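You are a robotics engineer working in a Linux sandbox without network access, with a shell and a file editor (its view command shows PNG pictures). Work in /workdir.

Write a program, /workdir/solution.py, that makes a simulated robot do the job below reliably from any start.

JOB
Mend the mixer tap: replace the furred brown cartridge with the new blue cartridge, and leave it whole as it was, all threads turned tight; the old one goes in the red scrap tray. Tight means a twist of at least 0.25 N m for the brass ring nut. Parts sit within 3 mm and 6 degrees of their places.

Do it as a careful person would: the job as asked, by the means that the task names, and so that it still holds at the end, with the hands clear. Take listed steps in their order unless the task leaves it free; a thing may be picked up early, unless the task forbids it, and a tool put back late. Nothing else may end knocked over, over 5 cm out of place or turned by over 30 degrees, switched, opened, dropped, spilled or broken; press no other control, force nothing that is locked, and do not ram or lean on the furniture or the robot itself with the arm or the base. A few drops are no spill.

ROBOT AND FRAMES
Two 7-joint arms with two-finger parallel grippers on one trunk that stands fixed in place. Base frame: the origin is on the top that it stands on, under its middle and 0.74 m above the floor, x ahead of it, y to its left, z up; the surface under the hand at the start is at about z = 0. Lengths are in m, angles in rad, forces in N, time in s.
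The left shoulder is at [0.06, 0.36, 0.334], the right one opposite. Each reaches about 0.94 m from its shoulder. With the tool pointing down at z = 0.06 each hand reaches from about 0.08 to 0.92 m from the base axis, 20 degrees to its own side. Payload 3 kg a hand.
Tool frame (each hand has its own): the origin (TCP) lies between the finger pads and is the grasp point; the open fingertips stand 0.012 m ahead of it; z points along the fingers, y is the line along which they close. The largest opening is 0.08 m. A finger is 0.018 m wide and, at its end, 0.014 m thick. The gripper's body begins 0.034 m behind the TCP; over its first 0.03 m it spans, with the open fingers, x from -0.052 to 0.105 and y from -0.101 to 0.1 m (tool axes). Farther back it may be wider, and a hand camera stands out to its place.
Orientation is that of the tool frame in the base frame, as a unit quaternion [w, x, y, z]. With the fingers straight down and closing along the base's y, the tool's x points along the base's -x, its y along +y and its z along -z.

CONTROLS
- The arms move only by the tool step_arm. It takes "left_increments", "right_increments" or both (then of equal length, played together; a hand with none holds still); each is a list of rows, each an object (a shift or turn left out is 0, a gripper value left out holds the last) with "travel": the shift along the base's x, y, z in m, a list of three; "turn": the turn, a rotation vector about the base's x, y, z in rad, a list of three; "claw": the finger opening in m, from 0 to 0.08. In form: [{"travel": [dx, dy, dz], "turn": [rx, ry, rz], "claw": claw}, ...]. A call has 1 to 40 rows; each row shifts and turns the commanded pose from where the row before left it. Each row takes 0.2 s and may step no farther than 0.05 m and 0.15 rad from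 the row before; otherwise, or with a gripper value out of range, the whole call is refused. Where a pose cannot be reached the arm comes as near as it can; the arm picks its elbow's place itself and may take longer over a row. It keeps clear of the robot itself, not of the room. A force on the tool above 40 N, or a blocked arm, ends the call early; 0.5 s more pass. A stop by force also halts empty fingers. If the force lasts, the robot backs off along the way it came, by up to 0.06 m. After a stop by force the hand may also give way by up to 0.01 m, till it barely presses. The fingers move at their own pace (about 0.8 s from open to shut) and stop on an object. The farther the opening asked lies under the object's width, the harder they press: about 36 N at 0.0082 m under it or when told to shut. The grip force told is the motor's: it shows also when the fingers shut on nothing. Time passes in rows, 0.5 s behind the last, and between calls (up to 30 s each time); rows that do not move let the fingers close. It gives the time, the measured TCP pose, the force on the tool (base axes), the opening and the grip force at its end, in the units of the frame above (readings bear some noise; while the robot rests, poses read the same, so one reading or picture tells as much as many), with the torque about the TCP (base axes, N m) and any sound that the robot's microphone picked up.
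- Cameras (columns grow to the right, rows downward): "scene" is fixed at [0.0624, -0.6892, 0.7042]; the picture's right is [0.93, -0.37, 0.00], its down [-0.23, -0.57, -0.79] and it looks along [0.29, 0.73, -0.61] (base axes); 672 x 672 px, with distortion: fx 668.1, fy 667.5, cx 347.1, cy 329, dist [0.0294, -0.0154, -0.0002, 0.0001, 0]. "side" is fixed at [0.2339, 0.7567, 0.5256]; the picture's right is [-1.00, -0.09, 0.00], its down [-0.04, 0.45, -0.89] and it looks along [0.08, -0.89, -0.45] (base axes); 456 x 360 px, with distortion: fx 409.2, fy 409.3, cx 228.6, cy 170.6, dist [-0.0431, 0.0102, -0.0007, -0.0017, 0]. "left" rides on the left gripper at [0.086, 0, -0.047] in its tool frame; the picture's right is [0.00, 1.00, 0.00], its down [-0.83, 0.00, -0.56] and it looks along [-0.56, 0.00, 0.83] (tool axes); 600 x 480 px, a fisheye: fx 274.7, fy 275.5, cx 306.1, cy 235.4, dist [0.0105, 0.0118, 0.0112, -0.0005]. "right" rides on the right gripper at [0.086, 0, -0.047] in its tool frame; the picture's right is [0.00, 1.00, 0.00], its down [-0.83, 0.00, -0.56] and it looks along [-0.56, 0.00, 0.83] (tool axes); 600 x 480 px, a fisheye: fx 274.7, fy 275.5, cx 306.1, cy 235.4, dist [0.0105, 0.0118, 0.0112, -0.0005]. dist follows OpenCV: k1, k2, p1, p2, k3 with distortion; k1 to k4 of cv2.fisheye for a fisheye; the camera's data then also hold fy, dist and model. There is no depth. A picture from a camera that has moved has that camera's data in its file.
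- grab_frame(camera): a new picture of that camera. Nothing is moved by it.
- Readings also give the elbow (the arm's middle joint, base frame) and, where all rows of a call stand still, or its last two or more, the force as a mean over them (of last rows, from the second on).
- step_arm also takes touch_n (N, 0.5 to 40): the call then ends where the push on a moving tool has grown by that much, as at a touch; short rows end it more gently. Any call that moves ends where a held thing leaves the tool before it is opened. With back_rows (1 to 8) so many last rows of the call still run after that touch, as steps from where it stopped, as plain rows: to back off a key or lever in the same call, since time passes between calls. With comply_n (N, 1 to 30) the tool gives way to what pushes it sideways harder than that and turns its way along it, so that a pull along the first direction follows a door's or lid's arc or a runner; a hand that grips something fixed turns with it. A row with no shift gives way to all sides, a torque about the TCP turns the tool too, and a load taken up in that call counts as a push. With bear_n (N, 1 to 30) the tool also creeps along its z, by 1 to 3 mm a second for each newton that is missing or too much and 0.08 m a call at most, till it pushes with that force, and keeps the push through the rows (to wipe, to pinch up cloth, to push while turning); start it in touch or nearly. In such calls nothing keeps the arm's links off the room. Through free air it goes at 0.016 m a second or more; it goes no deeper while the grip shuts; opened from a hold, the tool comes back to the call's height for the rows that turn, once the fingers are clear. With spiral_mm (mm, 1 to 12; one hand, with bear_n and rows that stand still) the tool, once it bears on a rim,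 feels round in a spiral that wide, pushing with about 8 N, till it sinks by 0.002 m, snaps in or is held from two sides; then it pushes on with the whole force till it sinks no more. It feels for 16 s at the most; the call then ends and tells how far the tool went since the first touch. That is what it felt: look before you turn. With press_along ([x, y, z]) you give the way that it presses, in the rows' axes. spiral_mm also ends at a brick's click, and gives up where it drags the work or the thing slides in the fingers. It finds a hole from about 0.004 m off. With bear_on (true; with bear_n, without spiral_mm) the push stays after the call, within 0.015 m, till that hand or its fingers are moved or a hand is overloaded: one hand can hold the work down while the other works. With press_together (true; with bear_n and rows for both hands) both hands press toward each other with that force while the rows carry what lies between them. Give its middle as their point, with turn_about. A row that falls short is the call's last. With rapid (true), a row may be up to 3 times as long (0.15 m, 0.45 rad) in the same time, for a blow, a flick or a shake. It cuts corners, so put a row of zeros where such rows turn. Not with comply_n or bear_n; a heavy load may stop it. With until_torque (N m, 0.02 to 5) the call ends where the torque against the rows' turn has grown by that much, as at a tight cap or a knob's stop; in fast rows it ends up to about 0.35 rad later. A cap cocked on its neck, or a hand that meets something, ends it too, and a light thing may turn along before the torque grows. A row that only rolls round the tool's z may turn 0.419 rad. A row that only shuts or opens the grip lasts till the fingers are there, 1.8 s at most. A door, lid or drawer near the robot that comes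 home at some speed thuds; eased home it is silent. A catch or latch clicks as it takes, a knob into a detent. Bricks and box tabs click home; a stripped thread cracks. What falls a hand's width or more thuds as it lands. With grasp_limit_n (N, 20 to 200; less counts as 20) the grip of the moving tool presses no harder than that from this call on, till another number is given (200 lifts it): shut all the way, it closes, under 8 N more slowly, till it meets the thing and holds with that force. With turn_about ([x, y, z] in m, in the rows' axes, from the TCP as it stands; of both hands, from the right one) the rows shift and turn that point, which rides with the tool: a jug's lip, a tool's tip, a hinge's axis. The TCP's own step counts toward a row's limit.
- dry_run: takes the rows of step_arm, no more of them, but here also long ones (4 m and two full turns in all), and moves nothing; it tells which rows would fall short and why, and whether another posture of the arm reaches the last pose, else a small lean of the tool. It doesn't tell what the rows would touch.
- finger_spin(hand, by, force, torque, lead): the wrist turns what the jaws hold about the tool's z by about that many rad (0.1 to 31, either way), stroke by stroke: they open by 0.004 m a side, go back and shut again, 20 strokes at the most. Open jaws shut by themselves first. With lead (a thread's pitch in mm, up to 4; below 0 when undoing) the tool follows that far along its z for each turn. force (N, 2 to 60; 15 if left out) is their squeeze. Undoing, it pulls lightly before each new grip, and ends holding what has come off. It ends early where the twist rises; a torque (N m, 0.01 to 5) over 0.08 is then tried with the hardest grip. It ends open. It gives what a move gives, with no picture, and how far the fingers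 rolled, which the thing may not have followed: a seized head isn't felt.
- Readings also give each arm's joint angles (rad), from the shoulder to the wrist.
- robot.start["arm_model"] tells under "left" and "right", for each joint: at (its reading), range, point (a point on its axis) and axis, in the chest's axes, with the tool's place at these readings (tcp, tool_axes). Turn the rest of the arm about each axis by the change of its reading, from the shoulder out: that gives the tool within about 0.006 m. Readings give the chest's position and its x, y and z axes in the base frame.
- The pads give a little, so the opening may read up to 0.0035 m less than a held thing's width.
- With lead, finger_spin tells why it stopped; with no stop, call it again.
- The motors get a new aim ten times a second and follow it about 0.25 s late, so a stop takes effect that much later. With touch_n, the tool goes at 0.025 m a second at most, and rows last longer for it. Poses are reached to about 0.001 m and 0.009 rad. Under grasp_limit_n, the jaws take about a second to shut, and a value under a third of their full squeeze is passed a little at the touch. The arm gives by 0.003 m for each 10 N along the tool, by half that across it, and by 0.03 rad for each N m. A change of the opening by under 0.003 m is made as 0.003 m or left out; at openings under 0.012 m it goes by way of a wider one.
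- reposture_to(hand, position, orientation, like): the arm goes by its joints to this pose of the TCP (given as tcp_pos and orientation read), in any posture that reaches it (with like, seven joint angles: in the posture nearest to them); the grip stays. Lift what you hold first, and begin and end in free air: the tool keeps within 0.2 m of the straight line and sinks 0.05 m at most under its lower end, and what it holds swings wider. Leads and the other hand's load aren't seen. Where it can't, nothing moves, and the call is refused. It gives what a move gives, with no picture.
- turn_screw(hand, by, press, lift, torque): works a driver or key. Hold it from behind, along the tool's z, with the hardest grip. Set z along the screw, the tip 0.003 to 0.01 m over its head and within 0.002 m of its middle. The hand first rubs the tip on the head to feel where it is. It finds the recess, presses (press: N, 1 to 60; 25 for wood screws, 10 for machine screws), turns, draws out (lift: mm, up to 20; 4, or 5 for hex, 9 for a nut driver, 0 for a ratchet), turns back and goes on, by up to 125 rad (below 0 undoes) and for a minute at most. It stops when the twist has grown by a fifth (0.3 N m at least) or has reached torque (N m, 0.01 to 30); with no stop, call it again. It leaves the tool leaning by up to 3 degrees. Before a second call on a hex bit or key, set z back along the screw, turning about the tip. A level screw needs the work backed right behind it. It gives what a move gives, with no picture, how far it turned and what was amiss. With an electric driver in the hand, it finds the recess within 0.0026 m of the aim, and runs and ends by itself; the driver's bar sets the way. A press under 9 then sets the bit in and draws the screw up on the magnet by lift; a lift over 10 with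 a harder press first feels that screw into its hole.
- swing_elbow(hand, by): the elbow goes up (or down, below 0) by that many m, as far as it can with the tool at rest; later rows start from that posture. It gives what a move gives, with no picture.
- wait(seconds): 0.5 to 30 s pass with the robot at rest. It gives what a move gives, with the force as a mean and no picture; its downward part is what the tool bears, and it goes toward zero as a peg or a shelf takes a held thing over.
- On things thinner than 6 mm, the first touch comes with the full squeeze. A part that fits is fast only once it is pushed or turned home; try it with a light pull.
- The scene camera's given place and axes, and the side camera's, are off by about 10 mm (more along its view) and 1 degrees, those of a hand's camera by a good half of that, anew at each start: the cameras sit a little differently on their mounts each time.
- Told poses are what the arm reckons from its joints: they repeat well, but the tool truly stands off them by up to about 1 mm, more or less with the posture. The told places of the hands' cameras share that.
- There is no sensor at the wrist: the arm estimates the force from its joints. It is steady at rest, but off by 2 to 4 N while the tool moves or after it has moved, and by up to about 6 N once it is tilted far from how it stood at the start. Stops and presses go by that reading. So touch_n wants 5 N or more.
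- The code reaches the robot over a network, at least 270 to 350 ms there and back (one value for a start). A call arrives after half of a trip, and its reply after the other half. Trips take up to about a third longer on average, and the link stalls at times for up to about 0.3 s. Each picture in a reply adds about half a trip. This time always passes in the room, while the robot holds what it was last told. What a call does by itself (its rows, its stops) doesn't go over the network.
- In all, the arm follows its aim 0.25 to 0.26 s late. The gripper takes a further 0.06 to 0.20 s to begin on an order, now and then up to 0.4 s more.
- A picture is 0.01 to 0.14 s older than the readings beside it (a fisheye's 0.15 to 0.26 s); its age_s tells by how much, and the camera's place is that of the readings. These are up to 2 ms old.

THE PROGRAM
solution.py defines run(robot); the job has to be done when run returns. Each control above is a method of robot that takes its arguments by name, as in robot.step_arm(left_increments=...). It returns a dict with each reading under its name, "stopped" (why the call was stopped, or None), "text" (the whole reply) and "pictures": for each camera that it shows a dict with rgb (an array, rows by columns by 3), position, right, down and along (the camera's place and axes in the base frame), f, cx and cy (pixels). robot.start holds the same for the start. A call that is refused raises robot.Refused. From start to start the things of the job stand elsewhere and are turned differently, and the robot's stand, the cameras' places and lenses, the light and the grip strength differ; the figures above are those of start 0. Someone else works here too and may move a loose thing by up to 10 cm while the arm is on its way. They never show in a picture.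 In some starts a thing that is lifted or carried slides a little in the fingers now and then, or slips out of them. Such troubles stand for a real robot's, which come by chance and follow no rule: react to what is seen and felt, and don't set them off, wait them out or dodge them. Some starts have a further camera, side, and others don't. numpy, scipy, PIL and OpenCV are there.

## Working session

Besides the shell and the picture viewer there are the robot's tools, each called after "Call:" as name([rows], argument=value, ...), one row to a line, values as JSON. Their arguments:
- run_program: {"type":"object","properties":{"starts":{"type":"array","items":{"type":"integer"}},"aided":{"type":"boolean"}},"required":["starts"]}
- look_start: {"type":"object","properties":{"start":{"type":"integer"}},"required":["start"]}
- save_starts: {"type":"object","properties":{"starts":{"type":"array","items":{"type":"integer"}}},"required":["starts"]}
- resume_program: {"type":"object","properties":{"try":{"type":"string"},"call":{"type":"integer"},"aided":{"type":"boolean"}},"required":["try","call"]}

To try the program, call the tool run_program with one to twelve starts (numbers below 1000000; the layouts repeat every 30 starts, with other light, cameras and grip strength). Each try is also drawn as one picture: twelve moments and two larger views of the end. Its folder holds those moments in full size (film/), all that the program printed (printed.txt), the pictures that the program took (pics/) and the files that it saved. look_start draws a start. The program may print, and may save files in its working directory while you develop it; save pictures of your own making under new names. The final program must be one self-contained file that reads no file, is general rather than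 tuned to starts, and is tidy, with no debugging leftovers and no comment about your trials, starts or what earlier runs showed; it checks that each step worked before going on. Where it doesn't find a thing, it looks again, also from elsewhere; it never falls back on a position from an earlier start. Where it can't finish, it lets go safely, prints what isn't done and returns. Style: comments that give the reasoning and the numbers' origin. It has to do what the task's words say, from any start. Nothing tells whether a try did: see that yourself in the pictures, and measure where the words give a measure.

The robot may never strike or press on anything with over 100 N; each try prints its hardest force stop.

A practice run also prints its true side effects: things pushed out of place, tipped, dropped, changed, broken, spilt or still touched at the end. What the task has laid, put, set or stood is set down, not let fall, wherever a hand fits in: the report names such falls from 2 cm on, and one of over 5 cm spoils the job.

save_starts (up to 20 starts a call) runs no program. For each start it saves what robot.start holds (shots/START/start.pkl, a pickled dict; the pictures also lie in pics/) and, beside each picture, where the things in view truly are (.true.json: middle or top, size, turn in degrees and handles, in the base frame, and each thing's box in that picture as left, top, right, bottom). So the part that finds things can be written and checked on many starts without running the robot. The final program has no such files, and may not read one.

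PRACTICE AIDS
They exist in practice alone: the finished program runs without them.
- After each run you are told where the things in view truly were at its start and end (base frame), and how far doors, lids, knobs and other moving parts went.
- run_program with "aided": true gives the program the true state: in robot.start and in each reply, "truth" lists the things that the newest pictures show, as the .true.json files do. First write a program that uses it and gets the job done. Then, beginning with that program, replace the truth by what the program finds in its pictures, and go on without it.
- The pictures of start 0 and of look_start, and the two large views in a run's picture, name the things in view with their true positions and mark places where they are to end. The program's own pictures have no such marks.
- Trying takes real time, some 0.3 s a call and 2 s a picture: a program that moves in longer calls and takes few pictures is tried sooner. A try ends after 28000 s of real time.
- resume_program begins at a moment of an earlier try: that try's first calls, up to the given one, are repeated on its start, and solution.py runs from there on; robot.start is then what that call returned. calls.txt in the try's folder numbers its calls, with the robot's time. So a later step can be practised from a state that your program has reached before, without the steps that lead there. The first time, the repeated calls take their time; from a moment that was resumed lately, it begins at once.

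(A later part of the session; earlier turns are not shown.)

```bash
cd /workdir/dev; ls; ls src; wc -l src/*.py devhook.py d2.py h.py; cat src/p1_geometry.py src/p2_shapes.py
```

```text
d1.py
d2.py
devhook.py
e1.py
e10.py
e2.py
e3.py
e4.py
e5.py
e6.py
e7.py
e8.py
e9.py
fix1.npy
h.py
mont.py
mount1.npy
mounts16.pkl
src
t1.py
t2.py
t3.py
t4.py
t5.py
t6.py
v0.py
xlib.py
p1_geometry.py
p2_shapes.py
p3_view.py
p4_survey.py
p6_arm.py
p7_job.py
   55 src/p1_geometry.py
  109 src/p2_shapes.py
  179 src/p3_view.py
  183 src/p4_survey.py
  170 src/p6_arm.py
  331 src/p7_job.py
   29 devhook.py
   35 d2.py
   31 h.py
 1122 total
import cv2
import numpy as np
from scipy.optimize import least_squares
from scipy.spatial.transform import Rotation

MM = 0.001
DEG = np.pi / 180
UP = np.array([0.0, 0.0, 1.0])


# --------------------------------------------------------------------------------------------
# Frames. A pose is a 4 x 4 matrix; lengths are in m and angles in rad unless MM or DEG says so.
# --------------------------------------------------------------------------------------------

def frame(place=(0, 0, 0), turn=(0, 0, 0)):
    pose = np.eye(4)
    pose[:3, :3] = Rotation.from_rotvec(turn).as_matrix()
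    pose[:3, 3] = place
    return pose


def upright(x, y, z=0.0, yaw=0.0):
    return frame((x, y, z), (0, 0, yaw))


def carry(pose, points):
    return points @ pose[:3, :3].T + pose[:3, 3]


def inverse(pose):
    return np.linalg.inv(pose)


def heading(vector):
    return float(np.arctan2(vector[1], vector[0]))


def toward(angle):
    return np.array([np.cos(angle), np.sin(angle), 0.0])


def wrap(angle):
    return (angle + np.pi) % (2 * np.pi) - np.pi


def apart(a, b):
    """Distance of two points as seen from above."""
    return float(np.hypot(a[0] - b[0], a[1] - b[1]))


def grid(xs, ys, z):
    x, y = np.meshgrid(xs, ys)
    return np.stack([x, y, np.full_like(x, z)], -1)


# --------------------------------------------------------------------------------------------
# Shapes. Each has its origin at the foot of its axis and x toward its arm, lug or spout.
# --------------------------------------------------------------------------------------------

class Shape:
    """A turned body with boxes on it, and the edges that it shows. Given in mm.

    profile: (radius, height) from the foot up. rings: (radius, height) of its circular edges.
    boxes: (x from, x to, half width, z from, z to). lines: further edges, as pairs of points.
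    """

    def __init__(self, profile=(), rings=(), boxes=(), lines=(), step=2.5):
        self.profile = np.array(profile, float).reshape(-1, 2) * MM
        self.boxes = np.array(boxes, float).reshape(-1, 5) * MM
        self.step = step * MM
        lines = [np.array(line, float) * MM for line in lines]
        for x0, x1, half, z0, z1 in self.boxes:
            corners = np.array([(x, y, z) for x in (x0, x1) for y in (-half, half) for z in (z0, z1)])
            lines += [corners[[i, i | bit]] for i in range(8) for bit in (1, 2, 4) if not i & bit]
        self.fixed = [self.along(*line) for line in lines]
        for radius, z in np.array(rings, float).reshape(-1, 2) * MM:
            a = np.linspace(0, 2 * np.pi, int(2 * np.pi * radius / self.step), endpoint=False)
            self.fixed.append(np.column_stack([radius * np.cos(a), radius * np.sin(a), z + 0 * a,
                                               -np.sin(a), np.cos(a), 0 * a]))

    def along(self, a, b):
        """Rows of (point, direction) along a straight edge."""
        length = np.linalg.norm(b - a)
        count = max(1, round(length / self.step))
        shares = (np.arange(count)[:, None] + 0.5) / count
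        return np.hstack([a + shares * (b - a), np.tile((b - a) / length, (count, 1))])

    def contains(self, points, margin=0.0):
        x, y, z = np.moveaxis(points, -1, 0)
        inside = np.zeros(x.shape, bool)
        if len(self.profile):
            radii, heights = self.profile.T
            inside |= ((z > heights[0] - margin) & (z < heights[-1] + margin)
                       & (np.hypot(x, y) < np.interp(z, heights, radii) + margin))
        for x0, x1, half, z0, z1 in self.boxes:
            inside |= ((x > x0 - margin) & (x < x1 + margin) & (abs(y) < half + margin)
                       & (z > z0 - margin) & (z < z1 + margin))
        return inside

    def hides(self, points, eye):
        """Which points this shape hides from the eye: each ray is walked for 15 cm."""
        rays = eye - points
        rays /= np.linalg.norm(rays, axis=1, keepdims=True)
        walk = points[:, None] + np.geomspace(1 * MM, 0.15, 26)[:, None] * rays[:, None]
        return self.contains(walk, -0.3 * MM).any(1)

    def edges(self, eye):
        """Points and directions of the edges seen from the eye, outlines of round walls included."""
        rows = list(self.fixed)
        for (r0, z0), (r1, z1) in zip(self.profile, self.profile[1:]):
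            graze = (r0 + (r1 - r0) * (eye[2] - z0) / max(z1 - z0, 1e-9)) / np.hypot(*eye[:2])
            if z1 - z0 > 5 * MM and abs(graze) < 1:
                for side in (-1, 1):
                    out = toward(heading(eye) + side * np.arccos(graze))
                    rows.append(self.along(r0 * out + z0 * UP, r1 * out + z1 * UP))
        rows = np.vstack(rows)
        rows = rows[~self.hides(rows[:, :3], eye)]
        return rows[:, :3], rows[:, 3:]


class Slab(Shape):
    """The granite plate. Only its outline against the wood is a usable edge."""

    def edges(self, eye):
        x0, x1, half, _, top = self.boxes[0]
        corners = np.array([(x0, -half, 0), (x1, -half, 0), (x1, half, 0), (x0, half, 0)])
        rows = []
        for a, b in zip(corners, np.roll(corners, -1, 0)):
            lift = top * UP * (np.cross(b - a, eye - a)[2] > 0)  # from outside, the foot's edge shows
            rows.append(self.along(a + lift, b + lift)[2:-2])
        rows = np.vstack(rows)
        return rows[:, :3], rows[:, 3:]


SLAB_TOP = 0.030
SLAB = Slab(boxes=[(-65, 150, 80, 0, 30)], step=4)
TAP = Shape(profile=[(30, 30), (30, 195)], boxes=[(0, 176, 14, 70, 128)])


class Part:
    """A loose part. width: across the fingers. grip: the TCP's height on its axis.

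    seat: its foot's height when fitted. mouth: that height where it begins to engage.
    key: the way its x points when fitted, from the spout's; None if it is round.
    """

    def __init__(self, name, shape, width, grip, seat, mouth, key=None):
        self.name, self.shape, self.key = name, shape, key
        self.width, self.grip, self.seat, self.mouth = (value * MM for value in (width, grip, seat, mouth))
        self.opening = min(self.width + 0.022, 0.08)


CARTRIDGE = Shape(profile=[(17, 0), (17, 40), (11, 40.1), (11, 50)], rings=[(17, 0), (17, 8), (17, 11), (17, 40), (11, 40), (11, 50)],
                  boxes=[(-4.5, 4.5, 4.5, 50, 70), (16, 20.5, 3, 4, 22)])
LEVER = Part('lever', Shape(profile=[(16, 0), (16, 21), (8, 24)], rings=[(16, 0), (16, 21)], boxes=[(10, 92, 9, 14, 22)]),
             width=32, grip=17, seat=168, mouth=182, key=0.0)
DOME = Part('dome', Shape(profile=[(28, 0), (28, 39), (21, 46)], rings=[(28, 0), (28, 39), (21, 46), (11.5, 46)]),
            width=56, grip=32, seat=120, mouth=156)
NUT = Part('ring nut', Shape(profile=[(25, 0), (25, 28)], rings=[(25, 0), (25, 28), (11.5, 28)]),
           width=50, grip=23, seat=128, mouth=152)
OLD = Part('old cartridge', CARTRIDGE, width=34, grip=42, seat=112, mouth=138, key=-90 * DEG)
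NEW = Part('new cartridge', CARTRIDGE, width=34, grip=42, seat=112, mouth=138, key=-90 * DEG)
```

```bash
cd /workdir/dev; cat src/p3_view.py src/p4_survey.py
```

```text
# --------------------------------------------------------------------------------------------
# Pictures of a hand's camera
# --------------------------------------------------------------------------------------------

# The camera's nominal pose in the tool frame, as the robot's description gives it.
CAMERA = np.array([[0, -0.8265, -0.5630, 0.0858],
                   [1, 0, 0, 0],
                   [0, -0.5630, 0.8265, -0.0473],
                   [0, 0, 0, 1]])
# Brightness and two colour differences; colour counts double, as shadows hardly change it.
OPPONENT = np.array([[0.58, 0.58, 0.58], [1.41, 0, -1.41], [-0.82, 1.63, -0.82]], np.float32)


def blur(image, sigma):
    return cv2.GaussianBlur(image, (0, 0), sigma)


def sample(image, pixels):
    """The image's values at an array of (column, row); zero outside it."""
    pixels = pixels.astype(np.float32)
    flat = pixels.reshape(-1, pixels.shape[-2], 2)
    values = cv2.remap(image, flat[..., 0], flat[..., 1], cv2.INTER_LINEAR)
    return values.reshape(pixels.shape[:-1] + image.shape[2:])


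class View:
    """One picture with its camera's pose. mount is the arm's own, shared correction of CAMERA."""

    def __init__(self, picture, tcp, opening, mount):
        self.rgb = picture['rgb'].astype(np.float32)
        self.focal = np.array([picture['f'], picture['fy']])
        self.centre = np.array([picture['cx'], picture['cy']])
        self.dist = np.array(picture['dist'], float)
        self.mount = mount
        axes = np.column_stack([picture['right'], picture['down'], picture['along']])
        self.tool = frame(tcp, Rotation.from_matrix(axes @ CAMERA[:3, :3].T).as_rotvec())
        self.clear = self.clear_of_hand(opening)
        # Contrast relative to the brightness around, so that edges in shadow count alike.
        self.contrast = blur(self.rgb, 0.7) @ OPPONENT.T / (blur(self.rgb.mean(2), 10) + 25)[..., None]
        self.ridges = self.edge_field()

    def camera(self, mount=None):
        mount = self.mount if mount is None else mount
        return self.tool @ CAMERA @ frame(mount[:3], mount[3:])

    def eye(self):
        return self.camera()[:3, 3]

    def bend(self, angle):
        square, k = angle * angle, self.dist
        return 1 + square * (k[0] + square * (k[1] + square * (k[2] + square * k[3])))

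    def pixels(self, points):
        seen = carry(inverse(self.camera()), points)
        off_axis = np.hypot(seen[..., 0], seen[..., 1]) + 1e-12
        angle = np.minimum(np.arctan2(off_axis, seen[..., 2]), 1.6)
        return seen[..., :2] * (angle * self.bend(angle) / off_axis)[..., None] * self.focal + self.centre

    def rays(self, pixels):
        """Unit rays in the camera's frame."""
        flat = (pixels - self.centre) / self.focal
        bent = np.hypot(flat[..., 0], flat[..., 1])[..., None] + 1e-12
        angle = bent
        for _ in range(10):
            angle = bent / self.bend(angle)
        return np.concatenate([np.sin(angle) * flat / bent, np.cos(angle)], -1)

    def meet(self, rays, z, mount=None):
        """Where camera rays meet the level plane at height z."""
        camera = self.camera(mount)
        rays = rays @ camera[:3, :3].T
        return camera[:3, 3] + rays * (z - camera[2, 3]) / rays[..., 2:]

    def clear_of_hand(self, opening):
        """1 where the picture shows the room: inside the lens's circle, off the palm and fingers."""
        rows, columns = self.rgb.shape[:2]
        rays = self.rays(grid(np.arange(columns * 1.0), np.arange(rows * 1.0), 0)[..., :2])
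        in_tool = rays @ CAMERA[:3, :3].T
        # The lens shows 63 degrees round its axis; the palm begins 73 degrees from the fingers' way.
        clear = (rays[..., 2] > np.cos(63 * DEG)) & (-in_tool[..., 0] < np.tan(73 * DEG) * in_tool[..., 2])
        clear = clear.astype(np.float32)
        for side in (-1, 1):
            for y0, y1, z0, z1 in ((2, 18, -12, 15), (8, 26, -22, 0), (14, 34, -34, -14)):  # tip to root
                corners = np.array([(x, side * (opening / 2 / MM + y), z)
                                    for x in (-12, 12) for y in (y0, y1) for z in (z0, z1)]) * MM
                outline = cv2.convexHull(self.pixels(carry(self.tool, corners)).astype(np.int32))
                cv2.fillConvexPoly(clear, outline, 0)
        return clear

    def edge_field(self):
        """Per pixel (cos, sin) of twice the edge normal's angle, as long as the edge is distinct."""
        dx = cv2.Sobel(self.contrast, -1, 1, 0, scale=0.125)
        dy = cv2.Sobel(self.contrast, -1, 0, 1, scale=0.125)
        field = np.dstack([(dx * dx - dy * dy).sum(2), (2 * dx * dy).sum(2)])
        field /= ((dx * dx + dy * dy).sum(2) + 0.04 ** 2)[..., None]
        # Taking off the wider mean removes the wood's grain and soft shadows, and keeps thin edges.
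        return (blur(field, 0.8) - 0.7 * blur(field, 5)) * self.clear[..., None]

    def outline(self, shape, pose, behind=()):
        """The shape's visible edges: points in the base frame, their pixels and pixel normals.

        behind lists (shape, pose) of things that may stand in the way.
        """
        eye = self.eye()
        points, ways = shape.edges(carry(inverse(pose), eye))
        points, ways = carry(pose, points), ways @ pose[:3, :3].T
        for other, where in behind:
            back = inverse(where)
            shown = ~other.hides(carry(back, points), carry(back, eye))
            points, ways = points[shown], ways[shown]
        pixels = self.pixels(points)
        tangents = self.pixels(points + 0.1 * MM * ways) - pixels
        normals = tangents[:, ::-1] * (1, -1) / (np.linalg.norm(tangents, axis=1, keepdims=True) + 1e-12)
        return points, pixels, normals

    def agreement(self, pixels, normals):
        """How well the picture's edges run as the normals say, point by point (1 at best)."""
        twice = np.stack([normals[:, 0] ** 2 - normals[:, 1] ** 2, 2 * normals[:, 0] * normals[:, 1]], -1)
        return (sample(self.ridges, pixels) * twice).sum(-1)


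def refine(views, shape, pose, freedom, axes=None, reach=5.0, behind=(), channels=None):
    """Moves a pose till the shape's edges lie on those of the pictures.

    freedom: how far it may be off, as three shifts and three turns in the axes given (the base's
    if none), about its own origin. reach: how far to look for edges, in pixels.
    Returns the pose and the mean agreement of its edges.
    """
    axes = np.eye(3) if axes is None else axes
    freedom = np.array(freedom, float)
    moved = np.zeros(6)
    for width in (reach, reach / 2, 1.5, 1.5):
        offsets = np.arange(-2 * width, 2 * width + 0.1, 0.5)
        slopes, strengths = [], []
        for view in views:
            points, pixels, normals = view.outline(shape, pose, behind)
            shown = sample(view.clear, pixels) > 0.99 if len(points) else []
            if not np.any(shown):
                continue
            points, pixels, normals = points[shown], pixels[shown], normals[shown]
            motions = list(axes.T) + [np.cross(axis, points - pose[:3, 3]) for axis in axes.T]
            slopes.append(np.column_stack([((view.pixels(points + 1e-5 * motion) - pixels) * normals).sum(1)
                                           for motion in motions]) * freedom / 1e-5)
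            across = pixels[:, None] + offsets[:, None] * normals[:, None]
            image = view.contrast if channels is None else channels(view)
            # The step across the edge, averaged along it: texture cancels, a true edge doesn't.
            step = sum(sign * sample(image, across + (0.5 * sign * normals + k * normals[:, ::-1] * (1, -1))[:, None])
                       for sign in (-1, 1) for k in (-2, -1, 0, 1, 2)) / 5
            step = (step.reshape(len(points), len(offsets), -1) ** 2).sum(2)
            strengths.append((step / (step.max(1, keepdims=True) + 0.03 ** 2)) ** 2)
        if not slopes:
            return pose, 0.0
        slopes, strengths = np.vstack(slopes), np.vstack(strengths)
        change = np.zeros(6)
        for spread in np.geomspace(width, max(width / 2, 0.9), 8):
            pull = strengths * np.exp(-0.5 * ((offsets - (slopes @ change)[:, None]) / spread) ** 2)
            total = pull.sum(1) + 1e-9
            trust = total / (total + 1.0) / spread ** 2
            change = np.linalg.solve((slopes.T * trust) @ slopes + np.eye(6),
                                     (slopes.T * trust) @ (pull @ offsets / total) - moved)
        moved += change
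        change *= freedom
        place = pose[:3, 3] + axes @ change[:3]
        pose = frame(turn=axes @ change[3:]) @ pose
        pose[:3, 3] = place
    return pose, rate(views, shape, pose, behind)


def rate(views, shape, pose, behind=()):
    """Mean agreement of the shape's edges at this pose; hidden ones count a little against it."""
    total, count = 0.0, 1e-9
    for view in views:
        _, pixels, normals = view.outline(shape, pose, behind)
        if len(pixels):
            total += view.agreement(pixels, normals).sum()
            count += (0.5 + 0.5 * sample(view.clear, pixels)).sum()
    return total / count


# --------------------------------------------------------------------------------------------
# The tap, known by its granite slab; the slab also serves to correct the camera's mount
# --------------------------------------------------------------------------------------------

SPECKLE_CELL = 0.5 * MM
SPECKLE_PLANE = grid(np.arange(-0.10, 0.185, SPECKLE_CELL), np.arange(-0.115, 0.115, SPECKLE_CELL), SLAB_TOP)


def tints(rgb):
    """Red over green and green over blue, as logarithms: they don't depend on the brightness."""
    logs = np.log(rgb + 4)
    return logs[..., :2] - logs[..., 1:]


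def spot_tap(view):
    """Poses that the tap may have, to about 1 cm: its slab is a speckled, grey rectangle."""
    cell = 3 * MM
    plane = grid(np.arange(-0.05, 0.75, cell), np.arange(-0.5, 0.5, cell), SLAB_TOP)
    pixels = view.pixels(plane)
    # Speckles change in every direction at once; wood grain and print change mainly in one.
    speckle = np.sqrt(np.maximum(cv2.cornerMinEigenVal(view.contrast[..., 0], 3, ksize=3), 0))
    speckle = blur(sample(speckle * view.clear, pixels), 1.5)
    speckle = np.minimum(speckle / (np.percentile(speckle, 97) + 1e-6), 1)
    brown = sample(tints(blur(view.rgb, 1)).sum(2), pixels)
    grey, wood = np.median(brown[speckle > 0.99]), np.percentile(brown[sample(view.clear, pixels) > 0], 75)
    stone = speckle * np.clip(2 - 3 * (brown - grey) / max(wood - grey, 0.2), 0, 1)
    x0, x1, half = SLAB.boxes[0, :3]
    window = grid(np.arange(-50, 51) * cell, np.arange(-50, 51) * cell, 0)
    found = []
    for yaw in np.arange(0, 180, 3) * DEG:
        beyond = (abs(carry(upright(0, 0, 0, -yaw), window)[..., :2]) - ((x1 - x0) / 2, half)).max(-1)
        inner, rim = beyond < 0, (beyond >= 0) & (beyond < 0.015)
        match = cv2.filter2D(stone.astype(np.float32), -1, (inner / inner.sum() - rim / rim.sum()).astype(np.float32))
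        _, score, _, (column, row) = cv2.minMaxLoc(match)
        found.append((score, upright(*plane[row, column, :2], 0, yaw)))
    peaks = [found[i] for i in range(len(found)) if found[i - 1][0] <= found[i][0] >= found[(i + 1) % len(found)][0]]
    return [middle @ upright(0, 0, 0, flip) @ frame((-(x0 + x1) / 2, 0, 0))
            for score, middle in sorted(peaks, key=lambda peak: -peak[0])[:3] if score > 0.2 for flip in (0, np.pi)]


def fit_slab(views, tap, reach=5.0):
    """Lays the slab's outline on the step from grey stone to brown wood. Returns pose and agreement."""
    stone = carry(tap, grid(np.linspace(-0.04, 0.13, 40), np.array([-0.06, -0.05, 0.05, 0.06]), SLAB_TOP))

    def brownness(view):
        red, _, blue = blur(view.rgb, 0.8).transpose(2, 0, 1)
        cast = np.exp(np.median(tints(sample(view.rgb, view.pixels(stone))).sum(-1)))
        return 2 * (red - cast * blue) / (blur(view.rgb.mean(2), 10) + 25)

    return refine(views, SLAB, tap, (0.02, 0.02, 0, 0, 0, 0.1), reach=reach, behind=[(TAP, tap)], channels=brownness)


def speckle_map(view, tap):
    """The slab's pattern as seen from straight above, freed of shading."""
    image = sample(view.rgb.mean(2), view.pixels(carry(tap, SPECKLE_PLANE)))
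    image = blur(image, 1) - blur(image, 8)
    return image / np.sqrt(blur(image * image, 12) + 4)


def match_speckles(one, other, reach):
    """Pairs of points (tap frame) where two speckle maps show the same, at most reach cells apart."""
    def summit(before, at, after):
        return 0.5 * (before - after) / min(before - 2 * at + after, -1e-9)

    half, pairs = 16, []
    rim = half + reach
    for row in range(86, one.shape[0] - 85, 24):
        for column in range(86, one.shape[1] - 85, 24):
            patch = one[row - half:row + half + 1, column - half:column + half + 1]
            match = cv2.matchTemplate(other[row - rim:row + rim + 1, column - rim:column + rim + 1], patch,
                                      cv2.TM_CCOEFF_NORMED)
            _, best, _, (a, b) = cv2.minMaxLoc(match)
            if best > 0.7 and patch.std() > 0.3 and 0 < min(a, b) and max(a, b) < 2 * reach:
                shift = (a + summit(*match[b, a - 1:a + 2]) - reach, b + summit(*match[b - 1:b + 2, a]) - reach, 0)
                pairs.append((SPECKLE_PLANE[row, column], SPECKLE_PLANE[row, column] + np.array(shift) * SPECKLE_CELL))
    return np.reshape(pairs, (-1, 2, 3)).swapaxes(0, 1)


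def calibrate(views, tap):
    """Corrects the camera's mount, which is told only to about 6 mm and 0.6 degrees.

    The speckles lie in one level plane, so with the right mount they fall on the same spots in
    every view. Returns the median distance that is left between them.
    """
    for reach in (50, 10, 4):  # the first pass has to span the errors of two views
        maps = [speckle_map(view, tap) for view in views]
        pairs = []
        for i, j in zip(*np.triu_indices(len(views), 1)):
            spots = match_speckles(maps[i], maps[j], reach)
            if spots.shape[1] > 5:
                pairs.append([(view, view.rays(view.pixels(carry(tap, points))))
                              for view, points in zip((views[i], views[j]), spots)])
        if len(pairs) < len(views):
            return np.inf

        def gaps(mount):
            return np.concatenate([(a.meet(rays_a, SLAB_TOP, mount) - b.meet(rays_b, SLAB_TOP, mount))[:, :2].ravel()
                                   for (a, rays_a), (b, rays_b) in pairs]) / MM

        result = least_squares(gaps, views[0].mount, loss='cauchy', f_scale=0.3 if reach < 50 else 1.0, x_scale=0.005)
        views[0].mount[:] = result.x
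    return float(np.median(abs(result.fun))) * MM


def track_tap(view, tap, pattern):
    """The tap's pose in this view from its remembered pattern; None unless it is within 2 cm."""
    for reach in (50, 6):
        known, seen = match_speckles(pattern, speckle_map(view, tap), reach)
        if len(known) < 12:
            return None
        result = least_squares(lambda p: (carry(upright(p[0], p[1], 0, p[2]), known) - seen)[:, :2].ravel() / MM,
                               [*np.median(seen - known, 0)[:2], 0.0], loss='cauchy', f_scale=0.5, x_scale=0.01)
        tap = tap @ upright(*result.x[:2], 0, result.x[2])
    return tap if (abs(result.fun.reshape(-1, 2)).max(1) < 0.7).sum() >= 12 else None


# --------------------------------------------------------------------------------------------
# The table top
# --------------------------------------------------------------------------------------------

class Table:
    """A map of the bare wood, and of what stands tall: the leaflet, the wall, all that wasn't seen."""

    CELL = 5 * MM
    PLANE = grid(np.arange(-0.05, 0.9, CELL), np.arange(-0.85, 0.75, CELL), 0.0)

    def __init__(self, views, tap):
        seen = [sample(tints(blur(view.rgb, 1)), view.pixels(self.PLANE)) for view in views]
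        shown = [sample(view.clear, view.pixels(self.PLANE)) > 0.99 for view in views]
        in_tap = carry(inverse(tap), self.PLANE) + 0.01 * UP
        near = np.hypot(in_tap[..., 0], in_tap[..., 1]) < 0.35
        # The colours of stone and wood in this light; wood is the browner half of all round the tap.
        self.grey = np.median(np.vstack([t[s & SLAB.contains(in_tap)] for t, s in zip(seen, shown)]), 0)
        around = np.vstack([t[s & near] for t, s in zip(seen, shown)])
        self.wood = np.median(around[around.sum(1) > np.median(around.sum(1))], 0)
        # What one view loses behind a thing or in a glare, another shows.
        bare = np.any([self.is_wood(t) & s for t, s in zip(seen, shown)], 0).astype(np.uint8)
        bare = cv2.morphologyEx(bare, cv2.MORPH_OPEN, np.ones((3, 3)))
        bare &= np.isin(*self.patches(bare, 0.02))
        self.bare = bare
        tall = ((bare == 0) & ~SLAB.contains(in_tap, 0.02)).astype(np.uint8)
        tall = cv2.morphologyEx(tall, cv2.MORPH_OPEN, np.ones((7, 7)))
        tall = np.isin(*self.patches(tall, 0.045)).astype(np.uint8)  # the trays are smaller than that
        for x, y, radius in ((0.04, 0.36, 0.11), (0.04, -0.36, 0.11), (0.02, 0.0, 0.05)):  # the robot's feet and mast
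            tall[np.hypot(self.PLANE[..., 0] - x, self.PLANE[..., 1] - y) < radius] = 1
        self.room_map = (cv2.distanceTransform(1 - tall, cv2.DIST_L2, 5)
                         - cv2.distanceTransform(tall, cv2.DIST_L2, 5)) * self.CELL

    def patches(self, mask, area):
        """The mask's labelled patches, and the labels of those with at least that area."""
        _, labels, stats, _ = cv2.connectedComponentsWithStats(mask, connectivity=4)
        return labels, 1 + np.flatnonzero(stats[1:, cv2.CC_STAT_AREA] * self.CELL ** 2 > area)

    def is_wood(self, tint):
        return ((tint.sum(-1) > 0.55 * self.grey.sum() + 0.45 * self.wood.sum())
                & (abs((tint - self.wood) @ (1, -1)) < 0.25))

    def read(self, layer, points):
        return sample(layer, (np.atleast_2d(points)[..., :2] - self.PLANE[0, 0, :2]) / self.CELL)

    def room(self, points):
        """Distance to the nearest tall thing or edge; below 0 inside one."""
        return self.read(self.room_map, points)

    def free(self, points):
        """Distance to the nearest spot that is not bare wood."""
        return self.read(cv2.distanceTransform(self.bare, cv2.DIST_L2, 5) * self.CELL, points)

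    def red_tray(self, view):
        """The middle of the scrap tray (0.13 m square), or None unless nearly all of it shows."""
        plane = self.PLANE + 0.02 * UP  # its outline is mostly that of its rim
        pixels = view.pixels(plane)
        red = (sample(tints(blur(view.rgb, 1)), pixels) - self.wood) @ (1, -1) > 0.45
        red = (red & (sample(view.clear, pixels) > 0.99)).astype(np.uint8)
        labels, large = self.patches(red, 0.006)
        for label in large:
            cells = np.argwhere(labels == label)[:, ::-1].astype(np.float32)
            middle, sides, _ = cv2.minAreaRect(cells)
            if 0.115 < min(sides) * self.CELL and max(sides) * self.CELL < 0.16:
                return self.PLANE[0, 0] + np.array([*middle, 0]) * self.CELL
        return None
```

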